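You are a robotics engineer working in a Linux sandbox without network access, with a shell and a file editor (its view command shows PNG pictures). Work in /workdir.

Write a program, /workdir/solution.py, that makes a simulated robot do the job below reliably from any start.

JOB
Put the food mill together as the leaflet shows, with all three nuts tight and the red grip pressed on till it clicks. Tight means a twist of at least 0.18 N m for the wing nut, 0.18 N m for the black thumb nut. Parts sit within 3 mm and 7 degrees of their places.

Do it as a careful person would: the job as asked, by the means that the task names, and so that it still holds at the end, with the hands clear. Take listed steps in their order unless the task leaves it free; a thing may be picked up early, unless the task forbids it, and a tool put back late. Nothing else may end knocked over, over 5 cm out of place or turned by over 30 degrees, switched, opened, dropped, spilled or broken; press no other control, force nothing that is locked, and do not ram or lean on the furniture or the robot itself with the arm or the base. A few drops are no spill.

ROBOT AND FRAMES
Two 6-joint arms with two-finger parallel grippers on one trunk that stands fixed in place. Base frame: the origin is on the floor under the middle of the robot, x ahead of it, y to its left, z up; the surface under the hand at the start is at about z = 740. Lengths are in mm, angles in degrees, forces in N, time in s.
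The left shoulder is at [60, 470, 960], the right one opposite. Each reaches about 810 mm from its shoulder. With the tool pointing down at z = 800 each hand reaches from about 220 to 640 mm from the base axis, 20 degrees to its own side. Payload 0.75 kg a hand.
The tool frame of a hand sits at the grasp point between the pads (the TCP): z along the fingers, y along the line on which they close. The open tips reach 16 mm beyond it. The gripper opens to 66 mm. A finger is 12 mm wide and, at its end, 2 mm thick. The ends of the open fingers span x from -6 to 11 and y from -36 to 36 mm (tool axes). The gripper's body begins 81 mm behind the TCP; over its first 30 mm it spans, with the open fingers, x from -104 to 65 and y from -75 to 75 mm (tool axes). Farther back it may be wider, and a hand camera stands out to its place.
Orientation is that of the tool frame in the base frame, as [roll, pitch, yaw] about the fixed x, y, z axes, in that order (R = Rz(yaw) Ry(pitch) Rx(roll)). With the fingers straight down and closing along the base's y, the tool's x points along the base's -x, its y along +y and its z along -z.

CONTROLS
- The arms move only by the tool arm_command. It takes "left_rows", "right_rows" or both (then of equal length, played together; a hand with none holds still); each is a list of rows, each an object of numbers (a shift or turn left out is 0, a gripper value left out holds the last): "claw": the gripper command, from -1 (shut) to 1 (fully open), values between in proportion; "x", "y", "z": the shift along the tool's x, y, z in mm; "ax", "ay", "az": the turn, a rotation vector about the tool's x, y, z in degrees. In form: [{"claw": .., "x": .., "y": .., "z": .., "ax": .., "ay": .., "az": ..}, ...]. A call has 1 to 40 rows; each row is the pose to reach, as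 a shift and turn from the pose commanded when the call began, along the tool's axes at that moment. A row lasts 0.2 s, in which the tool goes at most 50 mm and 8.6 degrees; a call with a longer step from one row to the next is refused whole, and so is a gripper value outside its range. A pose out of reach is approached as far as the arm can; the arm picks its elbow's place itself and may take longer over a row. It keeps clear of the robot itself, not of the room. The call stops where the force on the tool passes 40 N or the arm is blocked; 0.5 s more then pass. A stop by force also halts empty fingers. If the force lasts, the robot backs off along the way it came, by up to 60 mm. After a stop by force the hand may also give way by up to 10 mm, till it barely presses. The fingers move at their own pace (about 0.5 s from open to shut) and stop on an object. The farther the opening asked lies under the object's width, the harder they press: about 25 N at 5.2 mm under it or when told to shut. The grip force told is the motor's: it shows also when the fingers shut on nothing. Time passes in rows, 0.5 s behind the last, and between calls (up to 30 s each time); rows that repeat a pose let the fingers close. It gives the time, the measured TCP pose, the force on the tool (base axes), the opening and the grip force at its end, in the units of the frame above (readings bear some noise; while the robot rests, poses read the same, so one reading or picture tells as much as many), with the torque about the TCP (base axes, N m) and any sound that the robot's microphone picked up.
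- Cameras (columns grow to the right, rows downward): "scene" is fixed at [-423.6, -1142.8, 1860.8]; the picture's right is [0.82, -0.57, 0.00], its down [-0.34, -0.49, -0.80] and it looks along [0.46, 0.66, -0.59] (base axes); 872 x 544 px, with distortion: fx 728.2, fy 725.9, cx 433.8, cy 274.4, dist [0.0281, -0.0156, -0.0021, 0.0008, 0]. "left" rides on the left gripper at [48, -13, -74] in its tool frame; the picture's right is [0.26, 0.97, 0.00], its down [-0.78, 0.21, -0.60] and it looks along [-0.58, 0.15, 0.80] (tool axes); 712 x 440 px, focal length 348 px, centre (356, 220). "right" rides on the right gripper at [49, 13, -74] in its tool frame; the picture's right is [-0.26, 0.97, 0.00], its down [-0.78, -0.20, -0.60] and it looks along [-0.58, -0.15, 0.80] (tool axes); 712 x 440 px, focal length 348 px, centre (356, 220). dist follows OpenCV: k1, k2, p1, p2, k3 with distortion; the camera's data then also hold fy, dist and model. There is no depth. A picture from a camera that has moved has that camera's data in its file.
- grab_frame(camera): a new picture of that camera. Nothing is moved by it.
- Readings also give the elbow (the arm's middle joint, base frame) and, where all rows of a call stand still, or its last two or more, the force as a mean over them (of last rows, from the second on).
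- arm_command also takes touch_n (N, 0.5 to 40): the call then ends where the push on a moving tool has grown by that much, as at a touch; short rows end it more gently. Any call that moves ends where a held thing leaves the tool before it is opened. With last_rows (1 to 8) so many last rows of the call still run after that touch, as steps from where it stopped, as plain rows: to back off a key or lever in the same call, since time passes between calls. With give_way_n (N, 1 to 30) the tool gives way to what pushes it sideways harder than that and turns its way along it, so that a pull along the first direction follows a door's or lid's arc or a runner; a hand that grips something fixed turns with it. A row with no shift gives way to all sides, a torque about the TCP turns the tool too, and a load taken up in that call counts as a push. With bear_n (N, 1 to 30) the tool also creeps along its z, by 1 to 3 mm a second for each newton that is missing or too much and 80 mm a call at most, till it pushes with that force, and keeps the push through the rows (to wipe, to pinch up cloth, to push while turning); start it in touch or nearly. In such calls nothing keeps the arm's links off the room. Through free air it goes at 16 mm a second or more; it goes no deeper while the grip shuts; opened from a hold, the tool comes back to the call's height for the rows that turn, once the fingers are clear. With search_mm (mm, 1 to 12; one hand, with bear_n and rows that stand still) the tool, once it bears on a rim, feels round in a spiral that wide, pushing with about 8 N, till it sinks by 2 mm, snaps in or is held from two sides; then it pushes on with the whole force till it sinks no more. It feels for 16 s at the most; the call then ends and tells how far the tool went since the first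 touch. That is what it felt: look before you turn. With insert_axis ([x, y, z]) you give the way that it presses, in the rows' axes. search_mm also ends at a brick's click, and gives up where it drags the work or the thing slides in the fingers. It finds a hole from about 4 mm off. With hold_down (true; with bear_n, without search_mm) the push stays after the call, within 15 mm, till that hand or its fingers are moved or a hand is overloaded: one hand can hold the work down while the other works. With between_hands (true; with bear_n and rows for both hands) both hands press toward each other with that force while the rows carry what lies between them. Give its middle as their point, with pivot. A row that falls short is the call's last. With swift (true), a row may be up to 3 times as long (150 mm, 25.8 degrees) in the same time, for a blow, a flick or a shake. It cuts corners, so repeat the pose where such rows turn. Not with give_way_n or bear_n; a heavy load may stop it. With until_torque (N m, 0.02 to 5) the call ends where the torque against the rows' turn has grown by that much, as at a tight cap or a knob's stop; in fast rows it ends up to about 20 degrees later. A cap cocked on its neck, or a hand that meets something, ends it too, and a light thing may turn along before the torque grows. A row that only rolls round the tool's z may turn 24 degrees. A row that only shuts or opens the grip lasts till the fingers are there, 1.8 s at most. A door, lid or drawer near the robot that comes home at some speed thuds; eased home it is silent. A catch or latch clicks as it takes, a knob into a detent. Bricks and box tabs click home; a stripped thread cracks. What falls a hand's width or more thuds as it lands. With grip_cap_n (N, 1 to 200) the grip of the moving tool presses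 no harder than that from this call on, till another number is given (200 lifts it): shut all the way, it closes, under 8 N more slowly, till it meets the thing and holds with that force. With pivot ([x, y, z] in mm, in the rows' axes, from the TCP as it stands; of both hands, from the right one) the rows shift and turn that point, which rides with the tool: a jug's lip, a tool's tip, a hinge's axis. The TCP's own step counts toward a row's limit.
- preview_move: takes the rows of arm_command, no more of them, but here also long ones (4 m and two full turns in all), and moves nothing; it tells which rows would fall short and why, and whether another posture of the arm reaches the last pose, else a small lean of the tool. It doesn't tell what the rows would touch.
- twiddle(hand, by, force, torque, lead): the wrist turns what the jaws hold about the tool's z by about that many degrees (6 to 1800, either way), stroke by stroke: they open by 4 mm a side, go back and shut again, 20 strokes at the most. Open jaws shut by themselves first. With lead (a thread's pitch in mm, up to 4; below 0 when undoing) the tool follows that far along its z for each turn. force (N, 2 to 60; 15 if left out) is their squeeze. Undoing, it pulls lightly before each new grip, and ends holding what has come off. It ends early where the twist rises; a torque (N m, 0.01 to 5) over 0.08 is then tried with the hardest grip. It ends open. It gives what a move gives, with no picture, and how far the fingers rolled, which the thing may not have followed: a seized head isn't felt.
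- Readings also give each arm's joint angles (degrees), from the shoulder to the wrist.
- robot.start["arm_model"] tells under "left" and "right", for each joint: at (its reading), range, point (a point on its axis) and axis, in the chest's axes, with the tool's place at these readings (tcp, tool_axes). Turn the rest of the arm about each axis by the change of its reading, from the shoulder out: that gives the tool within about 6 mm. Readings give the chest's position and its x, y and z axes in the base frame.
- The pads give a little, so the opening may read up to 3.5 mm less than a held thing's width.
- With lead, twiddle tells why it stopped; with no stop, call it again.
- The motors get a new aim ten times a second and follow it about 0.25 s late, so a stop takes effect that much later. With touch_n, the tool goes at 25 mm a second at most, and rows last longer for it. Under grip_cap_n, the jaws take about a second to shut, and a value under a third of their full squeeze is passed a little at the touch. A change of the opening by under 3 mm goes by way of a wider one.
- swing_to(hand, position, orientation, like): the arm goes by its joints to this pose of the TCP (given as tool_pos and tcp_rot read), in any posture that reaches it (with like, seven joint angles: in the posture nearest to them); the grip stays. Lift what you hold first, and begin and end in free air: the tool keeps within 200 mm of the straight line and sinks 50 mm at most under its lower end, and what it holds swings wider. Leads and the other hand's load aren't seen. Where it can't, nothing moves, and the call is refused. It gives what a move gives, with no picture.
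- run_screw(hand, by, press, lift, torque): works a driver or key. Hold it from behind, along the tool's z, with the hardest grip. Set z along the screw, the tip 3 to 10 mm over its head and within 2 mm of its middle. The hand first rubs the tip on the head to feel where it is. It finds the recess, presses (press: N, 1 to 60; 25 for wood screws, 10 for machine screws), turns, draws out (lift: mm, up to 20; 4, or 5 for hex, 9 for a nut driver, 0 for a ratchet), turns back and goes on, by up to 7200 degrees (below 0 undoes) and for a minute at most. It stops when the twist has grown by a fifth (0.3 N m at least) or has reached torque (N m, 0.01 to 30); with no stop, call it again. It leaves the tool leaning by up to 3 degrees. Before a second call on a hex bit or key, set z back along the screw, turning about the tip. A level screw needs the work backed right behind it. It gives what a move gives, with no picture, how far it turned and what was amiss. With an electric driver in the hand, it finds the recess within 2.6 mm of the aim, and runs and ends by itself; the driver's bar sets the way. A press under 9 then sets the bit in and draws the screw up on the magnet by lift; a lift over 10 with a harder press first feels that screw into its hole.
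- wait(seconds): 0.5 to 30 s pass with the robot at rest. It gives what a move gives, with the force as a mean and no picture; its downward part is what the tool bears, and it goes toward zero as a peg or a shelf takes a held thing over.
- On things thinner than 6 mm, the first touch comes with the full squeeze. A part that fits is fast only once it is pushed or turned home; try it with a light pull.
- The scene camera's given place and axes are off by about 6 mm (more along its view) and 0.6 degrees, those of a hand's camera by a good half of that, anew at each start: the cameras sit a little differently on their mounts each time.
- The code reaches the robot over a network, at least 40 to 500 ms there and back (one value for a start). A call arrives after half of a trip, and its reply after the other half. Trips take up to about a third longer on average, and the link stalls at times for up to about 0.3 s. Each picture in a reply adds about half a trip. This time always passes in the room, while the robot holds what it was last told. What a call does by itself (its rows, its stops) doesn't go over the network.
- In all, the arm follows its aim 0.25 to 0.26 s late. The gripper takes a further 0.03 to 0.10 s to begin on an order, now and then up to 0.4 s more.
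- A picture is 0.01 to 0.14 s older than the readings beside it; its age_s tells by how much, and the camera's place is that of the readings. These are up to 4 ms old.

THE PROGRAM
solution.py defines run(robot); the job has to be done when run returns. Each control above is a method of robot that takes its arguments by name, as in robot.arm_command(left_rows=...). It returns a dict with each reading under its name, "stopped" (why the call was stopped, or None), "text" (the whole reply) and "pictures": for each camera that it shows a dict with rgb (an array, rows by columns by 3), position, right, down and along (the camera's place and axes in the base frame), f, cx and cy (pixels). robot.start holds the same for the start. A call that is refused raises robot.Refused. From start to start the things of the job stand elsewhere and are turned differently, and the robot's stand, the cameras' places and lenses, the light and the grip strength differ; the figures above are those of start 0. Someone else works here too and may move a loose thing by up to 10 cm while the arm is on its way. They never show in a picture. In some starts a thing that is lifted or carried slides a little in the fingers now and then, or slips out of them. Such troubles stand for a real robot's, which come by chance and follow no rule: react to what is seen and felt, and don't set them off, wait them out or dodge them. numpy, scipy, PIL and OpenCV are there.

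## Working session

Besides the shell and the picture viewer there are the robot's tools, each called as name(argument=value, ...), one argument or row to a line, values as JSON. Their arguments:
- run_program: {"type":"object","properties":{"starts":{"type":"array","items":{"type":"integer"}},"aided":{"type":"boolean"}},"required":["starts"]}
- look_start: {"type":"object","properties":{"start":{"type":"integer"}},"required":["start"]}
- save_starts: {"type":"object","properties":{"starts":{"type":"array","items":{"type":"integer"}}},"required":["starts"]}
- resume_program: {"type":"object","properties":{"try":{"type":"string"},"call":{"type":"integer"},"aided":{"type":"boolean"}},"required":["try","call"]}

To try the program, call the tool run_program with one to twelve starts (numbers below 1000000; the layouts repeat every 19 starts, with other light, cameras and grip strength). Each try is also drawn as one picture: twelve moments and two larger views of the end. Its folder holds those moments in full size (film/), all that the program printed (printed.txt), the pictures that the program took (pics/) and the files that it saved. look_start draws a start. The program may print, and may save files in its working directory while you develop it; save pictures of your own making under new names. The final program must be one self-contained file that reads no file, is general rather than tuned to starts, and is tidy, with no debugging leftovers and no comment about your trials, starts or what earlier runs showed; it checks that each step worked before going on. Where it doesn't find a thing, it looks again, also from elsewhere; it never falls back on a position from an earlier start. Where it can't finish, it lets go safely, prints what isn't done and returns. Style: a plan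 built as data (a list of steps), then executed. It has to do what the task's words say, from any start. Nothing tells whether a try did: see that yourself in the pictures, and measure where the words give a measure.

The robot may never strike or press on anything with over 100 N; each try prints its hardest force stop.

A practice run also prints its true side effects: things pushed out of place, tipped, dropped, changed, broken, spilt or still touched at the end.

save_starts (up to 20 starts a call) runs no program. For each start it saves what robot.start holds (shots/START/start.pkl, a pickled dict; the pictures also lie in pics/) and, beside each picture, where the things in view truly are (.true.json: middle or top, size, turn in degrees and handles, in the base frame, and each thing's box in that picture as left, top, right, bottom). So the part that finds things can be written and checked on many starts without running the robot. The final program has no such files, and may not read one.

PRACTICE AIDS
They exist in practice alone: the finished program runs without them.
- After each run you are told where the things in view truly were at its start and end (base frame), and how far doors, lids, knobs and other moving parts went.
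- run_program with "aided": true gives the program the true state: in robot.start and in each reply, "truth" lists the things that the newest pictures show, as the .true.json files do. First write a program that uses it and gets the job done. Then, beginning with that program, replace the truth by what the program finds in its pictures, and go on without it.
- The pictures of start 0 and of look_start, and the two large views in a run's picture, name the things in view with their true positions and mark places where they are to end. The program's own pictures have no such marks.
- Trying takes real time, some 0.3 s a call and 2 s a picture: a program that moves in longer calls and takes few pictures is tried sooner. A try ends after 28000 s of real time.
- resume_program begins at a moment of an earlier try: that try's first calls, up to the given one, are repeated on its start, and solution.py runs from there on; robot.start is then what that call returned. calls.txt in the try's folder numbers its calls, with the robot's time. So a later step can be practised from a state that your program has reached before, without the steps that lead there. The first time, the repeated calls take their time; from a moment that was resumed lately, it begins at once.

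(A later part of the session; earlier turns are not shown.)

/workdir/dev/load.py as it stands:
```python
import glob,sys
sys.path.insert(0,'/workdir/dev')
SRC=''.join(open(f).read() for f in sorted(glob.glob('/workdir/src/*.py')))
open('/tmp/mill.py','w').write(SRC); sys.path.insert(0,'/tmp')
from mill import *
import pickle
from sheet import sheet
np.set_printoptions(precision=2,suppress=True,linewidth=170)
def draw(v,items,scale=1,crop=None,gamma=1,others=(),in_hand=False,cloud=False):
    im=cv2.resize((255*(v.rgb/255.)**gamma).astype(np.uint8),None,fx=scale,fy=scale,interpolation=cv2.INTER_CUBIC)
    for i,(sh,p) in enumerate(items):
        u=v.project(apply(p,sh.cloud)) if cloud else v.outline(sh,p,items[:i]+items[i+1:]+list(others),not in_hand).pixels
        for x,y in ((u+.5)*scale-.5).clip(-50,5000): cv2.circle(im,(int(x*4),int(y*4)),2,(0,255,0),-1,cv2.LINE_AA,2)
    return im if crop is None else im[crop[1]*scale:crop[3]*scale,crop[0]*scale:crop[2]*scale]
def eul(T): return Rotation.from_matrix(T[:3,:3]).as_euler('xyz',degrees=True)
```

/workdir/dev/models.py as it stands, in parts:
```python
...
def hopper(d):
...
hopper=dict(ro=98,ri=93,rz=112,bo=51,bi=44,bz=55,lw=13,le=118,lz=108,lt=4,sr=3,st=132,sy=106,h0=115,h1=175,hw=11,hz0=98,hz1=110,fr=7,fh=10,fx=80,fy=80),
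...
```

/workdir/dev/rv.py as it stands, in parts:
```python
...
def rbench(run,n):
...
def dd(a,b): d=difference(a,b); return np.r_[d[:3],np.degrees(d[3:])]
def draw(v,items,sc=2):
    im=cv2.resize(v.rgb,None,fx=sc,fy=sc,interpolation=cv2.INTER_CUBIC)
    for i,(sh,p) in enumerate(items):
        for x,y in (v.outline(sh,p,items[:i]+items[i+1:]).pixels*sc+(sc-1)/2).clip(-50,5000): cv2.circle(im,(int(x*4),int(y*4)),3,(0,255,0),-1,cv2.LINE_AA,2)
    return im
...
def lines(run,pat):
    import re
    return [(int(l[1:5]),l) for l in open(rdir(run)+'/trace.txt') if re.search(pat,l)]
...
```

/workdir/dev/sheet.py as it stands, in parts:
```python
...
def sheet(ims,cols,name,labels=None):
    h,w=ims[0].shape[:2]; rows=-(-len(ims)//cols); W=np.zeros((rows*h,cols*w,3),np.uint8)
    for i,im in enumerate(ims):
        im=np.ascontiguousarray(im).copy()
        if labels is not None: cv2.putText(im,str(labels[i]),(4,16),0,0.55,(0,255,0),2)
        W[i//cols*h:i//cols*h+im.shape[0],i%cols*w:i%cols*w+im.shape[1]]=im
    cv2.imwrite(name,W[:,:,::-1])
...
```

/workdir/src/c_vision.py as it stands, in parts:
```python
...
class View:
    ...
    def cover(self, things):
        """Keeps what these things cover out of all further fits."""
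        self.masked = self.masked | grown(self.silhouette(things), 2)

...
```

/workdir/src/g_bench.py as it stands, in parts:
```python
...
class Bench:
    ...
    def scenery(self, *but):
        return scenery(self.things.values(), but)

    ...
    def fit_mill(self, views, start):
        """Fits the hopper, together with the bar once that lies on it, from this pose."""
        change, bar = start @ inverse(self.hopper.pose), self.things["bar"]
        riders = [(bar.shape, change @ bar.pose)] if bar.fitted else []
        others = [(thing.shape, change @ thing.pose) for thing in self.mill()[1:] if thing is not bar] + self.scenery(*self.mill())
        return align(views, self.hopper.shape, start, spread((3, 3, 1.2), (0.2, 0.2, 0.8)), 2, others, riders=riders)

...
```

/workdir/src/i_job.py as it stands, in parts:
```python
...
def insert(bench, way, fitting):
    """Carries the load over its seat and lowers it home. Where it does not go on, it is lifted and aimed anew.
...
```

run_program(
  starts=[152,153,154,155,156,157,158,159,160,161,162,163],
  aided=true,
)

```text
start 152: the program ran to its end; ended at 2374 s after 1109 calls; force stops 0; side effects: none; picture: runs/037_start152/film.png
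truly, at the start (base frame, mm): food mill hopper middle [420.0, 100.0, 806.0], turned -93.0 degrees; sieve disc middle [290.0, 323.0, 758.0], turned 27.0 degrees; mill paddle middle [465.0, 413.0, 800.0], turned 11.0 degrees; spacer sleeve middle [352.0, 427.0, 770.0], turned 28.0 degrees; bridge bar middle [334.0, -300.0, 751.0], turned -55.0 degrees; mill crank middle [332.0, -114.0, 761.0], turned 148.0 degrees; wing nut middle [564.0, -270.0, 749.0], turned 145.0 degrees; wing nut middle [265.0, -67.0, 757.0], turned 90.0 degrees; black thumb nut middle [452.0, -165.0, 757.0], turned 29.0 degrees; red crank grip middle [537.0, -69.0, 768.0], turned 115.0 degrees; blue drying board middle [398.0, -163.0, 744.0], turned -89.0 degrees; blue drying board middle [406.0, 370.0, 753.0], turned -90.0 degrees
truly, at the end (base frame, mm): food mill hopper middle [396.0, 58.0, 806.0], turned -82.0 degrees; sieve disc middle [357.0, 53.0, 794.0], turned 18.0 degrees; mill paddle middle [357.0, 53.0, 838.0], turned -21.0 degrees; spacer sleeve middle [357.0, 54.0, 830.0], turned 35.0 degrees; bridge bar middle [358.0, 52.0, 856.0], turned -82.0 degrees; mill crank middle [344.0, 21.0, 874.0], turned -111.0 degrees; wing nut middle [372.0, -53.0, 868.0], turned 146.0 degrees; wing nut middle [344.0, 158.0, 868.0], turned 41.0 degrees; black thumb nut middle [378.0, 32.0, 795.0], turned 93.0 degrees; red crank grip middle [535.0, -66.0, 768.0], turned 116.0 degrees; blue drying board middle [406.0, 370.0, 753.0], turned -90.0 degrees
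DROP bar
lay the bar over shaft and studs: dropped on purpose
lay the bar over shaft and studs: something slipped out of the right hand
DROP bar
lay the bar over shaft and studs: dropped on purpose
DROP first wing nut
screw on the first wing nut: dropped on purpose
DROP thumb nut
screw on the thumb nut: dropped on purpose
screw on the thumb nut: the thumb nut is not to be seen
screw on the thumb nut: the thumb nut is not to be seen
screw on the thumb nut: the thumb nut is not to be seen
screw on the thumb nut: the thumb nut is not to be seen
screw on the thumb nut: the thumb nut is not to be seen
screw on the thumb nut: the thumb nut is not to be seen
screw on the thumb nut: the thumb nut is not to be seen
NOT DONE: screw on the thumb nut

start 153: the program ran to its end; ended at 2698 s after 1236 calls; force stops 0; side effects: none; picture: runs/037_start153/film.png
truly, at the start (base frame, mm): food mill hopper middle [483.0, 18.0, 806.0], turned -86.0 degrees; sieve disc middle [318.0, 280.0, 758.0], turned 105.0 degrees; mill paddle middle [602.0, 234.0, 800.0], turned -50.0 degrees; spacer sleeve middle [426.0, 402.0, 751.0], turned 2.0 degrees; bridge bar middle [489.0, -478.0, 744.0], turned -4.0 degrees; mill crank middle [312.0, -192.0, 761.0], turned -151.0 degrees; wing nut middle [494.0, -152.0, 752.0], turned 91.0 degrees; wing nut middle [492.0, -254.0, 757.0], turned 166.0 degrees; black thumb nut middle [280.0, -54.0, 748.0], turned 17.0 degrees; red crank grip middle [436.0, -267.0, 768.0], turned 95.0 degrees; blue drying board middle [456.0, 270.0, 753.0], turned -90.0 degrees; blue drying board middle [463.0, -266.0, 744.0], turned -88.0 degrees
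truly, at the end (base frame, mm): food mill hopper middle [424.0, 39.0, 806.0], turned -85.0 degrees; sieve disc middle [384.0, 36.0, 794.0], turned 68.0 degrees; mill paddle middle [385.0, 36.0, 838.0], turned 1.0 degrees; spacer sleeve middle [385.0, 35.0, 830.0], turned 4.0 degrees; bridge bar middle [385.0, 36.0, 856.0], turned -85.0 degrees; mill crank middle [351.0, 32.0, 876.0], turned -173.0 degrees; wing nut middle [375.0, 141.0, 868.0], turned 24.0 degrees; wing nut middle [395.0, -70.0, 868.0], turned 168.0 degrees; black thumb nut middle [385.0, 36.0, 886.0], turned -73.0 degrees; red crank grip middle [400.0, 72.0, 805.0], turned 107.0 degrees; blue drying board middle [456.0, 270.0, 753.0], turned -90.0 degrees; blue drying board middle [463.0, -271.0, 744.0], turned -89.0 degrees
DROP disc
lay the disc in the hopper: dropped on purpose
DROP grip
press the grip on: dropped on purpose
DROP grip
press the grip on: dropped on purpose
press the grip on: the grip is not to be seen
press the grip on: the grip is not to be seen
press the grip on: the grip is not to be seen
press the grip on: the grip is not to be seen
press the grip on: the grip is not to be seen
press the grip on: the grip is not to be seen
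NOT DONE: press the grip on

start 154: the program ran to its end; ended at 1989 s after 834 calls; force stops 0; side effects: none; picture: runs/037_start154/film.png
truly, at the start (base frame, mm): food mill hopper middle [400.0, 34.0, 806.0], turned 88.0 degrees; sieve disc middle [363.0, 384.0, 758.0], turned -118.0 degrees; mill paddle middle [538.0, 241.0, 800.0], turned 93.0 degrees; spacer sleeve middle [598.0, 75.0, 761.0], turned -167.0 degrees; bridge bar middle [486.0, -397.0, 744.0], turned 18.0 degrees; mill crank middle [418.0, -290.0, 761.0], turned 3.0 degrees; wing nut middle [431.0, -91.0, 746.0], turned 173.0 degrees; wing nut middle [368.0, -150.0, 757.0], turned 99.0 degrees; black thumb nut middle [375.0, -207.0, 757.0], turned 10.0 degrees; red crank grip middle [314.0, -307.0, 768.0], turned -173.0 degrees; blue drying board middle [491.0, 321.0, 753.0], turned -79.0 degrees; blue drying board middle [448.0, -216.0, 744.0], turned -92.0 degrees
truly, at the end (base frame, mm): food mill hopper middle [326.0, 61.0, 806.0], turned 88.0 degrees; sieve disc middle [363.0, 59.0, 794.0], turned -162.0 degrees; mill paddle middle [364.0, 59.0, 838.0], turned 121.0 degrees; bridge bar middle [365.0, 59.0, 856.0], turned -92.0 degrees; mill crank middle [384.0, 31.0, 876.0], turned -54.0 degrees; wing nut middle [362.0, -46.0, 868.0], turned 17.0 degrees; black thumb nut middle [365.0, 58.0, 887.0], turned -82.0 degrees; red crank grip middle [405.0, 3.0, 890.0], turned -65.0 degrees; blue drying board middle [491.0, 321.0, 753.0], turned -79.0 degrees
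DROP sleeve
slip the sleeve on the shaft: dropped on purpose
DROP first wing nut
screw on the first wing nut: dropped on purpose
screw on the first wing nut: the fingers did not shut on the first wing nut as they should
screw on the first wing nut: the fingers did not shut on the first wing nut as they should
screw on the first wing nut: the fingers did not shut on the first wing nut as they should
screw on the first wing nut: the fingers did not shut on the first wing nut as they should
DROP second wing nut
screw on the second wing nut: dropped on purpose
DONE 834 calls 1989 s, cpu 348

start 155: the program ran to its end; ended at 1669 s after 867 calls; force stops 0; side effects: none; picture: runs/037_start155/film.png
truly, at the start (base frame, mm): food mill hopper middle [476.0, 100.0, 806.0], turned -90.0 degrees; sieve disc middle [365.0, 312.0, 758.0], turned 7.0 degrees; mill paddle middle [518.0, 458.0, 800.0], turned -94.0 degrees; spacer sleeve middle [648.0, 204.0, 761.0], turned -96.0 degrees; bridge bar middle [482.0, -302.0, 751.0], turned 79.0 degrees; mill crank middle [575.0, -73.0, 761.0], turned 26.0 degrees; wing nut middle [333.0, -315.0, 748.0], turned 160.0 degrees; wing nut middle [305.0, 67.0, 748.0], turned 1.0 degrees; black thumb nut middle [350.0, -128.0, 757.0], turned -81.0 degrees; red crank grip middle [290.0, 136.0, 759.0], turned -180.0 degrees; blue drying board middle [440.0, -155.0, 744.0], turned -92.0 degrees
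truly, at the end (base frame, mm): food mill hopper middle [466.0, 62.0, 806.0], turned -102.0 degrees; sieve disc middle [428.0, 69.0, 794.0], turned 72.0 degrees; mill paddle middle [428.0, 69.0, 838.0], turned 110.0 degrees; spacer sleeve middle [428.0, 69.0, 830.0], turned 136.0 degrees; bridge bar middle [428.0, 70.0, 856.0], turned 79.0 degrees; mill crank middle [442.0, 39.0, 876.0], turned -65.0 degrees; wing nut middle [449.0, 173.0, 868.0], turned 6.0 degrees; black thumb nut middle [428.0, 69.0, 886.0], turned 0.0 degrees; red crank grip middle [457.0, 8.0, 891.0], turned -140.0 degrees; blue drying board middle [451.0, 374.0, 753.0], turned -85.0 degrees
DROP second wing nut
stand the hopper within reach: dropped on purpose
lay the disc in the hopper: the mill was not where it had been
DROP disc
lay the disc in the hopper: dropped on purpose
lay the disc in the hopper: the mill was not where it had been
lay the disc in the hopper: the mill was not where it had been
lay the disc in the hopper: the mill was not where it had been
lay the disc in the hopper: the mill was not where it had been
lay the disc in the hopper: the mill was not where it had been
DONE 867 calls 1668 s, cpu 164

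start 156: the program ran to its end; ended at 1413 s after 664 calls; force stops 0; side effects: none; picture: runs/037_start156/film.png
truly, at the start (base frame, mm): food mill hopper middle [521.0, 122.0, 806.0], turned 91.0 degrees; sieve disc middle [627.0, 444.0, 758.0], turned 107.0 degrees; mill paddle middle [481.0, 505.0, 793.0], turned -147.0 degrees; spacer sleeve middle [341.0, 267.0, 761.0], turned -11.0 degrees; bridge bar middle [519.0, -231.0, 753.0], turned -1.0 degrees; mill crank middle [509.0, -56.0, 761.0], turned -100.0 degrees; wing nut middle [394.0, -322.0, 748.0], turned 10.0 degrees; wing nut middle [601.0, -132.0, 757.0], turned -137.0 degrees; black thumb nut middle [578.0, -276.0, 754.0], turned -93.0 degrees; red crank grip middle [517.0, -327.0, 759.0], turned 37.0 degrees; blue drying board middle [520.0, -161.0, 744.0], turned -91.0 degrees; blue drying board middle [535.0, 369.0, 753.0], turned -92.0 degrees
truly, at the end (base frame, mm): food mill hopper middle [362.0, 54.0, 806.0], turned 90.0 degrees; sieve disc middle [400.0, 54.0, 794.0], turned 48.0 degrees; mill paddle middle [400.0, 54.0, 838.0], turned 151.0 degrees; spacer sleeve middle [399.0, 54.0, 830.0], turned 10.0 degrees; bridge bar middle [401.0, 54.0, 856.0], turned 90.0 degrees; mill crank middle [476.0, -48.0, 760.0], turned -66.0 degrees; wing nut middle [400.0, -53.0, 868.0], turned -83.0 degrees; wing nut middle [402.0, 159.0, 868.0], turned 107.0 degrees; black thumb nut middle [578.0, -276.0, 754.0], turned -93.0 degrees; red crank grip middle [517.0, -327.0, 759.0], turned 37.0 degrees; blue drying board middle [535.0, 369.0, 753.0], turned -92.0 degrees
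DROP crank
stand the hopper within reach: dropped on purpose
DROP paddle
set the paddle on the disc: dropped on purpose
DROP sleeve
slip the sleeve on the shaft: dropped on purpose
DROP first wing nut
screw on the first wing nut: dropped on purpose
screw on the first wing nut: the fingers did not shut on the first wing nut as they should
set the crank on the square: there is no place for the hopper within reach
set the crank on the square: there is no place for the hopper within reach
set the crank on the square: there is no place for the hopper within reach
set the crank on the square: there is no place for the hopper within reach
set the crank on the square: there is no place for the hopper within reach
set the crank on the square: there is no place for the hopper within reach
set the crank on the square: there is no place for the hopper within reach
set the crank on the square: there is no place for the hopper within reach
NOT DONE: set the crank on the square

start 157: the program ran to its end; ended at 2574 s after 1197 calls; force stops 0; side effects: mill grip on the floor; picture: runs/037_start157/film.png
truly, at the start (base frame, mm): food mill hopper middle [476.0, 50.0, 806.0], turned -90.0 degrees; sieve disc middle [329.0, 289.0, 758.0], turned 122.0 degrees; mill paddle middle [395.0, 484.0, 791.0], turned -46.0 degrees; spacer sleeve middle [635.0, 286.0, 761.0], turned -41.0 degrees; bridge bar middle [388.0, -218.0, 753.0], turned -79.0 degrees; mill crank middle [300.0, 45.0, 752.0], turned 77.0 degrees; wing nut middle [663.0, -190.0, 748.0], turned 70.0 degrees; wing nut middle [469.0, -141.0, 757.0], turned -175.0 degrees; black thumb nut middle [500.0, -344.0, 748.0], turned -12.0 degrees; red crank grip middle [280.0, -149.0, 753.0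], turned -88.0 degrees; blue drying board middle [456.0, -220.0, 744.0], turned -90.0 degrees; blue drying board middle [456.0, 320.0, 753.0], turned -90.0 degrees
truly, at the end (base frame, mm): food mill hopper middle [405.0, 91.0, 806.0], turned -89.0 degrees; sieve disc middle [366.0, 90.0, 794.0], turned 97.0 degrees; mill paddle middle [365.0, 90.0, 838.0], turned 39.0 degrees; spacer sleeve middle [366.0, 90.0, 830.0], turned 13.0 degrees; bridge bar middle [366.0, 91.0, 856.0], turned -89.0 degrees; mill crank middle [389.0, 66.0, 876.0], turned -46.0 degrees; wing nut middle [364.0, 196.0, 868.0], turned 2.0 degrees; wing nut middle [369.0, -16.0, 868.0], turned 122.0 degrees; black thumb nut middle [365.0, 90.0, 886.0], turned 27.0 degrees; red crank grip middle [231.0, -24.0, 13.0], turned -155.0 degrees; blue drying board middle [455.0, 320.0, 753.0], turned -90.0 degrees
DROP grip
press the grip on: dropped on purpose
press the grip on: the grip is not to be seen
press the grip on: the grip is not to be seen
press the grip on: the grip is not to be seen
press the grip on: the grip is not to be seen
press the grip on: the grip is not to be seen
press the grip on: the grip is not to be seen
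press the grip on: the grip is not to be seen
NOT DONE: press the grip on

start 158: the program ran to its end; ended at 1457 s after 606 calls; force stops 0; side effects: none; picture: runs/037_start158/film.png
truly, at the start (base frame, mm): food mill hopper middle [409.0, 0.0, 806.0], turned 94.0 degrees; sieve disc middle [340.0, 241.0, 758.0], turned 90.0 degrees; mill paddle middle [390.0, 465.0, 791.0], turned -67.0 degrees; spacer sleeve middle [345.0, 319.0, 770.0], turned 145.0 degrees; bridge bar middle [635.0, -336.0, 751.0], turned -160.0 degrees; mill crank middle [612.0, -196.0, 761.0], turned -26.0 degrees; wing nut middle [296.0, -152.0, 746.0], turned 31.0 degrees; wing nut middle [341.0, -430.0, 748.0], turned -112.0 degrees; black thumb nut middle [463.0, -204.0, 757.0], turned 36.0 degrees; red crank grip middle [606.0, -87.0, 759.0], turned -152.0 degrees; blue drying board middle [456.0, -270.0, 744.0], turned -90.0 degrees; blue drying board middle [496.0, 264.0, 753.0], turned -90.0 degrees
truly, at the end (base frame, mm): food mill hopper middle [347.0, 24.0, 806.0], turned 95.0 degrees; sieve disc middle [385.0, 26.0, 794.0], turned 63.0 degrees; mill paddle middle [385.0, 27.0, 838.0], turned 127.0 degrees; spacer sleeve middle [385.0, 27.0, 830.0], turned -29.0 degrees; bridge bar middle [385.0, 28.0, 856.0], turned -85.0 degrees; mill crank middle [408.0, 2.0, 876.0], turned -48.0 degrees; wing nut middle [395.0, -78.0, 868.0], turned -63.0 degrees; wing nut middle [377.0, 133.0, 868.0], turned -127.0 degrees; black thumb nut middle [386.0, 27.0, 886.0], turned 158.0 degrees; red crank grip middle [431.0, -24.0, 891.0], turned -128.0 degrees; blue drying board middle [456.0, -270.0, 744.0], turned -90.0 degrees
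DONE 606 calls 1456 s, cpu 114

start 159: the program ran to its end; ended at 1341 s after 660 calls; force stops 0; side effects: none; picture: runs/037_start159/film.png
truly, at the start (base frame, mm): food mill hopper middle [510.0, 104.0, 806.0], turned -89.0 degrees; sieve disc middle [388.0, 413.0, 758.0], turned -172.0 degrees; mill paddle middle [642.0, 383.0, 800.0], turned 144.0 degrees; spacer sleeve middle [553.0, 460.0, 770.0], turned -65.0 degrees; bridge bar middle [474.0, -310.0, 750.0], turned -68.0 degrees; mill crank middle [369.0, -86.0, 761.0], turned -160.0 degrees; wing nut middle [600.0, -248.0, 757.0], turned -144.0 degrees; wing nut middle [634.0, -205.0, 757.0], turned 170.0 degrees; black thumb nut middle [621.0, -69.0, 754.0], turned 161.0 degrees; red crank grip middle [334.0, -200.0, 768.0], turned -24.0 degrees; blue drying board middle [492.0, -163.0, 744.0], turned -100.0 degrees
truly, at the end (base frame, mm): food mill hopper middle [433.0, 51.0, 806.0], turned -82.0 degrees; sieve disc middle [394.0, 44.0, 794.0], turned 152.0 degrees; mill paddle middle [394.0, 44.0, 838.0], turned 163.0 degrees; spacer sleeve middle [394.0, 44.0, 830.0], turned -69.0 degrees; bridge bar middle [395.0, 45.0, 856.0], turned 98.0 degrees; mill crank middle [387.0, 12.0, 876.0], turned -102.0 degrees; wing nut middle [410.0, -60.0, 868.0], turned -166.0 degrees; wing nut middle [379.0, 150.0, 868.0], turned -156.0 degrees; black thumb nut middle [394.0, 44.0, 886.0], turned 54.0 degrees; red crank grip middle [380.0, -22.0, 891.0], turned -2.0 degrees; blue drying board middle [520.0, 371.0, 753.0], turned -92.0 degrees
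DROP thumb nut
screw on the thumb nut: dropped on purpose
DONE 660 calls 1341 s, cpu 127

start 160: the program ran to its end; ended at 1544 s after 617 calls; force stops 0; side effects: none; picture: runs/037_start160/film.png
truly, at the start (base frame, mm): food mill hopper middle [476.0, 0.0, 806.0], turned -90.0 degrees; sieve disc middle [448.0, 216.0, 758.0], turned -79.0 degrees; mill paddle middle [355.0, 384.0, 792.0], turned -149.0 degrees; spacer sleeve middle [486.0, 338.0, 770.0], turned -85.0 degrees; bridge bar middle [406.0, -408.0, 749.0], turned 15.0 degrees; mill crank middle [291.0, -189.0, 759.0], turned -64.0 degrees; wing nut middle [296.0, -103.0, 748.0], turned -7.0 degrees; wing nut middle [507.0, -143.0, 748.0], turned -169.0 degrees; black thumb nut middle [650.0, -215.0, 748.0], turned 160.0 degrees; red crank grip middle [601.0, -333.0, 768.0], turned 167.0 degrees; blue drying board middle [456.0, -270.0, 744.0], turned -90.0 degrees; blue drying board middle [467.0, 265.0, 753.0], turned -82.0 degrees
truly, at the end (base frame, mm): food mill hopper middle [412.0, 23.0, 806.0], turned -96.0 degrees; sieve disc middle [373.0, 27.0, 794.0], turned -102.0 degrees; mill paddle middle [373.0, 27.0, 838.0], turned -152.0 degrees; spacer sleeve middle [373.0, 26.0, 830.0], turned -75.0 degrees; bridge bar middle [374.0, 27.0, 856.0], turned -96.0 degrees; mill crank middle [391.0, -2.0, 876.0], turned -57.0 degrees; wing nut middle [385.0, 132.0, 868.0], turned -66.0 degrees; wing nut middle [362.0, -78.0, 868.0], turned -179.0 degrees; black thumb nut middle [373.0, 26.0, 886.0], turned 17.0 degrees; red crank grip middle [410.0, -31.0, 891.0], turned 172.0 degrees; blue drying board middle [456.0, -270.0, 744.0], turned -90.0 degrees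; blue drying board middle [467.0, 265.0, 753.0], turned -82.0 degrees
DROP crank
set the crank on the square: dropped on purpose
DROP grip
press the grip on: dropped on purpose
DONE 617 calls 1543 s, cpu 129

start 161: the program ran to its end; ended at 2083 s after 1122 calls; force stops 0; side effects: none; picture: runs/037_start161/film.png
truly, at the start (base frame, mm): food mill hopper middle [516.0, 95.0, 806.0], turned -87.0 degrees; sieve disc middle [412.0, 327.0, 758.0], turned 32.0 degrees; mill paddle middle [609.0, 418.0, 800.0], turned 113.0 degrees; spacer sleeve middle [470.0, 433.0, 770.0], turned -174.0 degrees; bridge bar middle [579.0, -299.0, 751.0], turned -119.0 degrees; mill crank middle [694.0, -147.0, 758.0], turned 12.0 degrees; wing nut middle [619.0, -129.0, 757.0], turned 123.0 degrees; wing nut middle [558.0, -84.0, 757.0], turned -97.0 degrees; black thumb nut middle [322.0, -147.0, 748.0], turned 49.0 degrees; red crank grip middle [475.0, -352.0, 759.0], turned -131.0 degrees; blue drying board middle [514.0, -158.0, 744.0], turned -92.0 degrees
truly, at the end (base frame, mm): food mill hopper middle [453.0, 79.0, 806.0], turned -102.0 degrees; sieve disc middle [416.0, 88.0, 794.0], turned 64.0 degrees; mill paddle middle [416.0, 88.0, 838.0], turned 48.0 degrees; spacer sleeve middle [416.0, 88.0, 830.0], turned 72.0 degrees; bridge bar middle [415.0, 87.0, 856.0], turned -102.0 degrees; mill crank middle [439.0, 113.0, 874.0], turned 48.0 degrees; wing nut middle [393.0, -17.0, 868.0], turned 96.0 degrees; wing nut middle [438.0, 191.0, 868.0], turned -165.0 degrees; black thumb nut middle [384.0, 109.0, 802.0], turned -78.0 degrees; red crank grip middle [475.0, -352.0, 759.0], turned -131.0 degrees; blue drying board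 middle [531.0, 360.0, 753.0], turned -84.0 degrees
DROP disc
lay the disc in the hopper: dropped on purpose
DROP thumb nut
screw on the thumb nut: dropped on purpose
screw on the thumb nut: the thumb nut is not to be seen
screw on the thumb nut: the thumb nut is not to be seen
screw on the thumb nut: the thumb nut is not to be seen
screw on the thumb nut: the thumb nut is not to be seen
screw on the thumb nut: the thumb nut is not to be seen
screw on the thumb nut: the thumb nut is not to be seen
screw on the thumb nut: the thumb nut is not to be seen
NOT DONE: screw on the thumb nut

start 162: the program ran to its end; ended at 499 s after 258 calls; force stops 0; side effects: none; picture: runs/037_start162/film.png
truly, at the start (base frame, mm): food mill hopper middle [511.0, 14.0, 806.0], turned -91.0 degrees; sieve disc middle [381.0, 336.0, 758.0], turned 93.0 degrees; mill paddle middle [501.0, 247.0, 800.0], turned 176.0 degrees; spacer sleeve middle [341.0, 2.0, 761.0], turned -142.0 degrees; bridge bar middle [457.0, -338.0, 753.0], turned -173.0 degrees; mill crank middle [338.0, -170.0, 757.0], turned 108.0 degrees; wing nut middle [415.0, -403.0, 748.0], turned -21.0 degrees; wing nut middle [478.0, -141.0, 748.0], turned 83.0 degrees; black thumb nut middle [497.0, -437.0, 748.0], turned 64.0 degrees; red crank grip middle [535.0, -154.0, 759.0], turned 108.0 degrees; blue drying board middle [506.0, -270.0, 744.0], turned -90.0 degrees; blue drying board middle [503.0, 268.0, 753.0], turned -94.0 degrees
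truly, at the end (base frame, mm): food mill hopper middle [436.0, 36.0, 806.0], turned -94.0 degrees; sieve disc middle [434.0, 313.0, 760.0], turned -119.0 degrees; mill paddle middle [501.0, 247.0, 800.0], turned 175.0 degrees; spacer sleeve middle [425.0, -215.0, 770.0], turned -109.0 degrees; bridge bar middle [457.0, -338.0, 753.0], turned -174.0 degrees; mill crank middle [338.0, -170.0, 757.0], turned 108.0 degrees; wing nut middle [415.0, -403.0, 748.0], turned -21.0 degrees; wing nut middle [478.0, -141.0, 748.0], turned 83.0 degrees; black thumb nut middle [497.0, -437.0, 748.0], turned 64.0 degrees; red crank grip middle [535.0, -154.0, 759.0], turned 108.0 degrees
DROP disc
lay the disc in the hopper: dropped on purpose
lay the disc in the hopper: there is no place for the hopper within reach
lay the disc in the hopper: no hand can take the disc as it lies
lay the disc in the hopper: there is no place for the hopper within reach
lay the disc in the hopper: no hand can take the disc as it lies
lay the disc in the hopper: no hand can take the disc as it lies
lay the disc in the hopper: no hand can take the disc as it lies
lay the disc in the hopper: there is no place for the hopper within reach
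NOT DONE: lay the disc in the hopper

start 163: the program ran to its end; ended at 1769 s after 895 calls; force stops 1, the hardest at 40 N; side effects: none; picture: runs/037_start163/film.png
truly, at the start (base frame, mm): food mill hopper middle [514.0, 89.0, 806.0], turned 179.0 degrees; sieve disc middle [381.0, 422.0, 758.0], turned 146.0 degrees; mill paddle middle [606.0, 292.0, 800.0], turned -85.0 degrees; spacer sleeve middle [504.0, 543.0, 761.0], turned 112.0 degrees; bridge bar middle [395.0, -260.0, 753.0], turned 24.0 degrees; mill crank middle [609.0, -191.0, 761.0], turned 81.0 degrees; wing nut middle [294.0, -35.0, 748.0], turned -155.0 degrees; wing nut middle [404.0, -103.0, 757.0], turned 131.0 degrees; black thumb nut middle [581.0, -329.0, 748.0], turned -102.0 degrees; red crank grip middle [325.0, -96.0, 768.0], turned -128.0 degrees; blue drying board middle [456.0, -170.0, 744.0], turned -90.0 degrees; blue drying board middle [456.0, 370.0, 753.0], turned -90.0 degrees
truly, at the end (base frame, mm): food mill hopper middle [446.0, 66.0, 806.0], turned -149.0 degrees; sieve disc middle [427.0, 101.0, 794.0], turned 103.0 degrees; mill paddle middle [428.0, 101.0, 838.0], turned 3.0 degrees; bridge bar middle [427.0, 100.0, 856.0], turned -149.0 degrees; mill crank middle [432.0, 67.0, 876.0], turned -82.0 degrees; wing nut middle [518.0, 154.0, 868.0], turned 79.0 degrees; black thumb nut middle [428.0, 100.0, 886.0], turned -128.0 degrees; red crank grip middle [437.0, 33.0, 891.0], turned -136.0 degrees; blue drying board middle [456.0, 370.0, 753.0], turned -90.0 degrees
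DROP second wing nut
screw on the second wing nut: dropped on purpose
DROP crank
set the crank on the square: dropped on purpose
screw on the thumb nut: the right arm stopped: stopped in row 1 (right hand): the force on the tool passed its limit at 40 N (the readings are from after the stop); the commanded pose is now the measured one
DROP grip
press the grip on: dropped on purpose
DONE 895 calls 1769 s, cpu 236
```

```bash
cd /workdir; grep -h "DROP " runs/037_*/trace.txt | cut -c1-120; cat dev/tr.sh; grep -n "" runs/037_start155/trace.txt | sed -n '/==== 2/,/==== 3/p' | grep -v " low " | cut -c1-190 | head -70
```

```text
[ 168  321s] DROP bar at [ 331.3 -291.4  775.3] from [ 337.9 -298.8  745.7]
[ 226  443s] DROP bar at [386.1  97.9 938. ] from [ 304.4 -328.8  741. ]
[ 249  497s] DROP first wing nut at [449.4 -57.  888.4] from [ 568.4 -269.2  741.8]
[ 493 1105s] DROP thumb nut at [384.4 104.5 944. ] from [ 454.6 -161.1  748.8]
[  92  198s] DROP disc at [315.4 280.4 864.4] from [315.6 280.9 749.5]
[ 588 1317s] DROP grip at [ 440.3 -191.5  901.2] from [ 434.4 -272.5  752.6]
[ 640 1426s] DROP grip at [329.   35.6 959.7] from [ 437.9 -265.1  752.1]
[ 151  308s] DROP sleeve at [597.7  80.3 815.8] from [598.9  78.6 740.8]
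[ 271  529s] DROP first wing nut at [394.2 -50.4 905.6] from [ 366.2 -149.5  749. ]
[ 536 1281s] DROP second wing nut at [433.  -97.  806.8] from [429.8 -96.1 751.1]
[  75  140s] DROP second wing nut at [401.2 255.8 895.7] from [304.1  69.6 740.7]
[ 149  268s] DROP disc at [415.7 305.7 918.7] from [349.2 400.  748.6]
[  78  147s] DROP crank at [ 567.1 -106.8  814.8] from [515.4 -25.6 743.7]
[ 144  266s] DROP paddle at [475.1 175.8 958.4] from [478.6 487.5 745.2]
[ 257  487s] DROP sleeve at [399.5  56.5 933.4] from [357.3 209.9 739.1]
[ 326  603s] DROP first wing nut at [ 470.2 -194.2  880.4] from [ 395.6 -318.   741.2]
[ 537 1189s] DROP grip at [288.4 -33.1 914.4] from [ 293.3 -155.2  751.5]
[ 443  892s] DROP thumb nut at [483.5   2.5 918.3] from [620.1 -72.  746.3]
[ 392  982s] DROP crank at [ 277.9 -170.   857.6] from [ 280.4 -167.   745.3]
[ 571 1443s] DROP grip at [ 605.4 -336.9  798.8] from [ 602.6 -337.6  750. ]
[  89  170s] DROP disc at [437.8 240.8 910.9] from [415.3 324.2 749.8]
[ 491  946s] DROP thumb nut at [400.9  55.  943.9] from [ 322.9 -151.5  739.4]
[ 123  238s] DROP disc at [426.6  96.1 912.9] from [388.1 327.9 749.2]
[ 381  730s] DROP second wing nut at [408.4  36.7 904.8] from [297.  -31.1 740.4]
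[ 611 1228s] DROP crank at [ 581.1 -145.2  858.1] from [ 608.3 -223.1  748.2]
[ 837 1676s] DROP grip at [329.1 -98.2 805.4] from [327.4 -96.3 752.3]
#!/bin/bash
# tr.sh RUN FROMSTEP [TOSTEP] : compact trace
awk -v a="==== $2 " -v b="==== ${3:-99} " 'index($0,a){p=1} index($0,b){p=0} p' /workdir/runs/$1/trace.txt | grep -v "${EXCL:-  low \| roll }" | sed -E 's/\] [0-9. ]*([0-9]\.[0-9]+ len[0-9]*)/] \1/; s/  +/ /g; s/\[ /[/g' | cut -c1-${W:-175}
22:[  96  173s] ==== 2 lay the disc in the hopper (cpu 36)
23:[ 100  181s] locate disc [366.  313.6 749.3] t0 [ 0.8 -0.1  0.   0.4  0.3 -1.2] 0.66 0.66 0.66 0.70 0.69 len1883 | true-off [1.  1.6 0.8] tilt 0 z [749.0, 768.0]
24:[ 100  181s] take disc left cost 0.2 hold 11 tilt 0->0 open 30/30 to [422.7  62.8 784.4] t0
25:[ 103  187s]  settle [-0.7 -0.4  0.3]
26:[ 106  190s]  grip o12.5 [-0.5 -0.   0.2  0.1 -0.4 -0. ] best 0.79 first 0.79 len670
27:[ 110  196s]  grip o12.5 [-0.   0.  -0.   0.2 -0.  -0. ] best 0.81 first 0.81 len672
28:[ 110  196s]  track True [-0.2 -0.   0.1 -0.   0.1 -0.1] z0.5 best 0.86 first 0.86 len935
29:[ 113  199s]  grip o12.5 [ 0.  -0.  -0.1 -0.  -0.  -0. ] best 0.82 first 0.82 len673
30:[ 113  199s] SEEK hopper
31:[ 121  217s]  mill True [ 0.1 -0.2 -0.6  0.3  0.  -0. ] 0.71 0.71 0.70 0.70 0.70 len4460
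32:[ 121  217s] TROUBLE Trouble('the mill was not where it had been')  <follow_mill:1425 <w:2374 <look_from:1973 <insert:1986 <put_on:2158 <carry_out:2299
33:[ 126  228s]  grip o12.4 [-0.1 -0.1  0.1 -0.4  0.2 -0.1] best 0.81 first 0.78 len666
34:[ 127  230s]  let go disc [349.7 400.3 748.5] t0
35:[ 136  244s]  mill True [-0.3  0.6  0.5 -0.3  0.1  0.1] 0.70 0.65 0.61 0.66 0.65 len5874
36:[ 141  254s] locate disc [349.3 400.3 749.1] t0 [-0.4 -0.   0.7 -0.  -0.1  1.3] 0.69 0.69 0.69 0.70 0.66 len1618 | true-off [1.3 2.3 0.7] tilt 0 z [749.0, 768.0]
37:[ 141  254s] take disc left cost 0.4 hold 11 tilt 0->0 open 30/30 to [422.3  63.2 784.4] t0
38:[ 144  260s]  settle [-0.4 -0.4 -0.4]
39:[ 147  264s]  grip o12.7 [-0.3 -0.   0.4 -0.  -0.2 -0.1] best 0.82 first 0.82 len684
40:[ 149  268s] heard: thud
41:[ 149  268s] DROP disc at [415.7 305.7 918.7] from [349.2 400.  748.6]
42:[ 150  269s] TROUBLE Slipped('dropped on purpose')  <_myplay:2441 <follow:814 <travel:1304 <go:1317 <look_from:1971 <insert:1984
43:[ 156  279s]  mill True [ 0.1 -0.   0.1  0.4 -0.1  0.1] 0.74 0.71 0.71 0.71 0.71 len5508
44:[ 156  279s] SEARCH disc
45:[ 160  287s] found [('disc', None), ('paddle', ([519.0, 458.0], 0)), ('bar', ([480.0, -302.0], 3)), ('crank', ([543.0, -87.0], 2)), ('grip', ([290.0, 138.0], 0)), ('sleeve', ([649.0, 204.
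46:[ 185  328s]  mill True [ 0.  -0.3 -0.3 -0.2 -0.  -0.2] 0.86 0.82 0.82 0.82 0.82 len3322
47:[ 185  328s] found [('disc', ([371.0, 374.0], 0)), ('paddle', ([519.0, 459.0], 0)), ('bar', ([480.0, -299.0], 4)), ('crank', ([543.0, -87.0], 2)), ('grip', ([290.0, 138.0], 0)), ('sleeve'
48:[ 189  338s] locate disc [371.8 374.3 749.2] t0 False 0.82 0.82 0.82 0.82 0.85 len1578 | true-off [1.8 1.3 0.7] tilt 0 z [749.0, 768.0]
49:[ 189  338s] take disc left cost 0.3 hold 11 tilt 0->0 open 30/30 to [422.4  62.7 784.2] t0
50:[ 192  344s]  settle [0.1 0.7 0.5]
51:[ 195  347s]  grip o12.3 [-0.  -0.1  0.1  0.  -0.2  0. ] best 0.81 first 0.79 len660
52:[ 199  353s]  grip o12.3 [ 0.   0.1 -0.   0.4 -0.1 -0. ] best 0.82 first 0.81 len667
53:[ 199  353s]  track True [ 0.3  0.1  0.6 -0.1  0.1  0.1] z0.8 best 0.86 first 0.86 len941
54:[ 202  356s]  grip o12.3 [ 0.1 -0.  -0.1 -0.1 -0.   0. ] best 0.82 first 0.81 len664
55:[ 202  356s] SEEK hopper
56:[ 210  374s]  mill True [ 0.9  0.1 -0.9  0.2 -0.3 -0. ] 0.57 0.56 0.56 0.57 0.57 len4227
57:[ 210  374s] TROUBLE Trouble('the mill was not where it had been')  <follow_mill:1425 <w:2374 <look_from:1973 <insert:1986 <put_on:2158 <carry_out:2299
58:[ 215  386s]  grip o12.3 [ 0.  -0.   0.1 -0.2 -0.1 -0.1] best 0.83 first 0.83 len664
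59:[ 216  388s]  let go disc [373.9 400.1 748.1] t0
60:[ 224  399s]  mill True [-0.9  0.2  0.7  0.1  0.1 -0.1] 0.68 0.67 0.67 0.67 0.67 len5160
61:[ 229  410s] locate disc [374.7 401.1 749.1] t0 [  0.8   1.    1.1   0.1  -0.5 119. ] 0.74 0.74 0.74 0.71 0.73 len1492 | true-off [1.7 2.1 0.7] tilt 0 z [749.0, 768.0]
62:[ 229  410s] take disc left cost 0.5 hold 11 tilt 7->7 open 30/30 to [422.4  62.6 784.6] t0
63:[ 232  416s]  settle [-0.6 -0.1 -0.9]
64:[ 235  420s]  grip o12.4 [-0.2 -0.   0.4  0.   0.   0.1] best 0.80 first 0.79 len668
65:[ 239  426s]  grip o12.4 [ 0.   0.   0.   0.2 -0.1  0. ] best 0.74 first 0.73 len669
66:[ 239  426s]  track True [ 0.5  0.2  0.2 -0.2  0.1 -0. ] z0.8 best 0.89 first 0.89 len968
67:[ 242  429s]  grip o12.4 [ 0.  -0.  -0.1 -0.  -0.   0. ] best 0.78 first 0.78 len669
68:[ 242  429s] SEEK hopper
69:[ 251  448s]  mill True [ 0.1 -0.4 -0.5  0.1 -0.1 -0.1] 0.77 0.74 0.74 0.74 0.73 len4468
70:[ 251  448s] TROUBLE Trouble('the mill was not where it had been')  <follow_mill:1425 <w:2374 <look_from:1973 <insert:1986 <put_on:2158 <carry_out:2299
71:[ 256  459s]  grip o12.4 [-0.  -0.   0.1 -0.3  0.   0. ] best 0.78 first 0.78 len669
72:[ 257  461s]  let go disc [350.  400.3 748.2] t0
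73:[ 266  475s]  mill True [-0.4  1.3  0.  -0.2  0.1  0.1] 0.75 0.69 0.71 0.71 0.70 len5904
74:[ 272  487s] locate disc [350.2 399.9 749.1] t0 [ 0.1 -0.3  0.9 -0.1 -0.2 -1. ] 0.62 0.62 0.62 0.63 0.59 len1615 | true-off [2.2 2.9 0.7] tilt 0 z [749.0, 768.0]
75:[ 272  487s] take disc left cost 0.4 hold 11 tilt 7->7 open 30/30 to [422.4  63.3 784.3] t0
76:[ 278  496s]  settle [-0.1 -0.6 -1. ]
77:[ 281  498s]  grip o12.4 [-0.5 -0.   0.1 -0.  -0.2 -0.1] best 0.81 first 0.81 len670
78:[ 285  505s]  grip o12.4 [-0.1  0.   0.1  0.1  0.1 -0. ] best 0.79 first 0.79 len669
79:[ 285  505s]  track True [ 0.6 -0.1  0.3  0.   0.1  0.1] z0.5 best 0.72 first 0.72 len928
80:[ 288  508s]  grip o12.4 [ 0.   0.  -0.1  0.1  0.   0. ] best 0.85 first 0.82 len670
81:[ 288  508s] SEEK hopper
82:[ 297  528s]  mill True [-0.4 -1.2 -0.2  0.2 -0.1 -0.1] 0.76 0.74 0.74 0.74 0.74 len4468
83:[ 297  528s] TROUBLE Trouble('the mill was not where it had been')  <follow_mill:1425 <w:2374 <look_from:1973 <insert:1986 <put_on:2158 <carry_out:2299
84:[ 302  538s]  grip o12.4 [ 0.1  0.   0.1 -0.6 -0.1 -0. ] best 0.82 first 0.82 len670
85:[ 303  540s]  let go disc [374.9 400.5 748.3] t0
86:[ 311  553s]  mill True [-0.1  1.   0.1 -0.2  0.1  0. ] 0.73 0.72 0.71 0.72 0.71 len5807
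87:[ 316  564s] locate disc [374.9 401.  749.2] t0 [-0.   0.5  0.9 -0.3 -0.3  1.9] 0.77 0.77 0.77 0.76 0.79 len1661 | true-off [1.9 2.  0.7] tilt 0 z [749.0, 768.0]
88:[ 316  564s] take disc left cost 0.4 hold 11 tilt 7->7 open 30/30 to [422.4  63.2 784.4] t0
89:[ 319  570s]  settle [-0.6 -0.2 -0.4]
90:[ 322  574s]  grip o12.6 [-0.3 -0.1  0.1 -0.  -0.  -0.1] best 0.77 first 0.74 len666
91:[ 326  580s]  grip o12.6 [ 0.   0.  -0.   0.3 -0.  -0. ] best 0.74 first 0.73 len663
```

```bash
cd /workdir && export OMP_NUM_THREADS=1 OPENBLAS_NUM_THREADS=1; grep -B3 "SEEK hopper" runs/03[3-7]_*/trace.txt | grep -B1 SEEK | grep -v "^--" | cut -c1-130; cat > /tmp/t.py <<'E'
import sys,time,re; sys.path.insert(0,'/workdir/dev')
from rv import *
ims=[]
for f in sorted(glob.glob('/workdir/runs/03[3-7]_*/trace.txt')):
    run=f.split('/')[-2]
    for n,l in lines(run,'SEEK hopper'):
        try: b,v,held,d=rbench(run,n)
        except Exception as e: print(run,n,'no view'); continue
        v.cover(held)
        fit=b.fit_mill([v],b.hopper.pose)
        print(run,n,d['load'] and d['load'][0],'share %.2f len %.0f'%(fit.share,fit.length),dd(fit.pose,b.hopper.pose))
        if len(ims)<6 and (n==113 or '155' not in run): ims.append(cv2.resize(draw(v,b.scenery()[-9:]+held),None,fx=.47,fy=.47,interpolation=cv2.INTER_AREA))
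sheet(ims,2,'/tmp/a.png')
E
python /tmp/t.py
```

```text
runs/033_start102/trace.txt-[ 103  224s]  mill False [0. 0. 0. 0. 0. 0.] 0.28 0.05 0.20 0.21 0.20 len4617
runs/033_start102/trace.txt:[ 103  224s] SEEK hopper
runs/034_start107/trace.txt-[ 797 1591s]  mill False [0. 0. 0. 0. 0. 0.] 0.08 0.05 0.06 0.07 0.07 len3323
runs/034_start107/trace.txt:[ 797 1591s] SEEK hopper
runs/036_start121/trace.txt-[  94  177s]  grip o12.7 [-0.   0.  -0.1  0.1  0.1  0. ] best 0.85 first 0.84 len684
runs/036_start121/trace.txt:[  94  177s] SEEK hopper
runs/036_start146/trace.txt-[ 226  389s]  grip o21.7 [  8.9  -0.1 -15.4  -0.3  60.3   1. ] best 0.43 first 0.19 len935
runs/036_start146/trace.txt:[ 226  389s] SEEK hopper
runs/037_start155/trace.txt-[ 113  199s]  grip o12.5 [ 0.  -0.  -0.1 -0.  -0.  -0. ] best 0.82 first 0.82 len673
runs/037_start155/trace.txt:[ 113  199s] SEEK hopper
runs/037_start155/trace.txt-[ 202  356s]  grip o12.3 [ 0.1 -0.  -0.1 -0.1 -0.   0. ] best 0.82 first 0.81 len664
runs/037_start155/trace.txt:[ 202  356s] SEEK hopper
runs/037_start155/trace.txt-[ 242  429s]  grip o12.4 [ 0.  -0.  -0.1 -0.  -0.   0. ] best 0.78 first 0.78 len669
runs/037_start155/trace.txt:[ 242  429s] SEEK hopper
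runs/037_start155/trace.txt-[ 288  508s]  grip o12.4 [ 0.   0.  -0.1  0.1  0.   0. ] best 0.85 first 0.82 len670
runs/037_start155/trace.txt:[ 288  508s] SEEK hopper
runs/037_start155/trace.txt-[ 329  584s]  grip o12.6 [ 0.  -0.  -0.1 -0.   0.  -0. ] best 0.79 first 0.78 len660
runs/037_start155/trace.txt:[ 329  584s] SEEK hopper
runs/037_start155/trace.txt-[ 371  661s]  grip o12.7 [ 0.  -0.  -0.1 -0.  -0.   0. ] best 0.81 first 0.81 len680
runs/037_start155/trace.txt:[ 371  661s] SEEK hopper
runs/037_start158/trace.txt-[ 106  242s]  mill False [0. 0. 0. 0. 0. 0.] 0.43 0.39 0.41 0.41 0.41 len3703
runs/037_start158/trace.txt:[ 106  242s] SEEK hopper
033_start102 103 None share 0.04 len 2489 [-0.29  0.02 -0.11  0.    0.02  0.29]
034_start107 797 None share 0.05 len 2243 [ 0.06  0.01 -0.16 -0.01 -0.01 -0.02]
036_start121 94 disc share 0.25 len 455 [-0.12 -0.19 -0.09  0.01  0.    0.09]
036_start146 226 bar share 0.01 len 1277 [ 0.52 -0.12 -0.02  0.   -0.    0.01]
037_start155 113 disc share 0.09 len 471 [ 0.23 -1.12  0.23 -0.03  0.02  0.16]
037_start155 202 disc share 0.06 len 501 [-0.01 -0.44  0.27 -0.02  0.01  0.04]
037_start155 242 disc share 0.27 len 635 [ 0.14  0.84 -0.04 -0.   -0.02 -0.14]
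037_start155 288 disc share 0.26 len 493 [ 0.96 -0.8   0.15 -0.01 -0.   -0.13]
037_start155 329 disc share 0.29 len 672 [ 0.32  0.28 -0.02  0.01  0.01  0.05]
037_start155 371 disc share 0.27 len 498 [ 0.33 -0.43  0.41 -0.   -0.01  0.04]
037_start158 106 None share 0.64 len 1907 [ 0.63  0.64 -0.77  0.11 -0.11  0.21]
```

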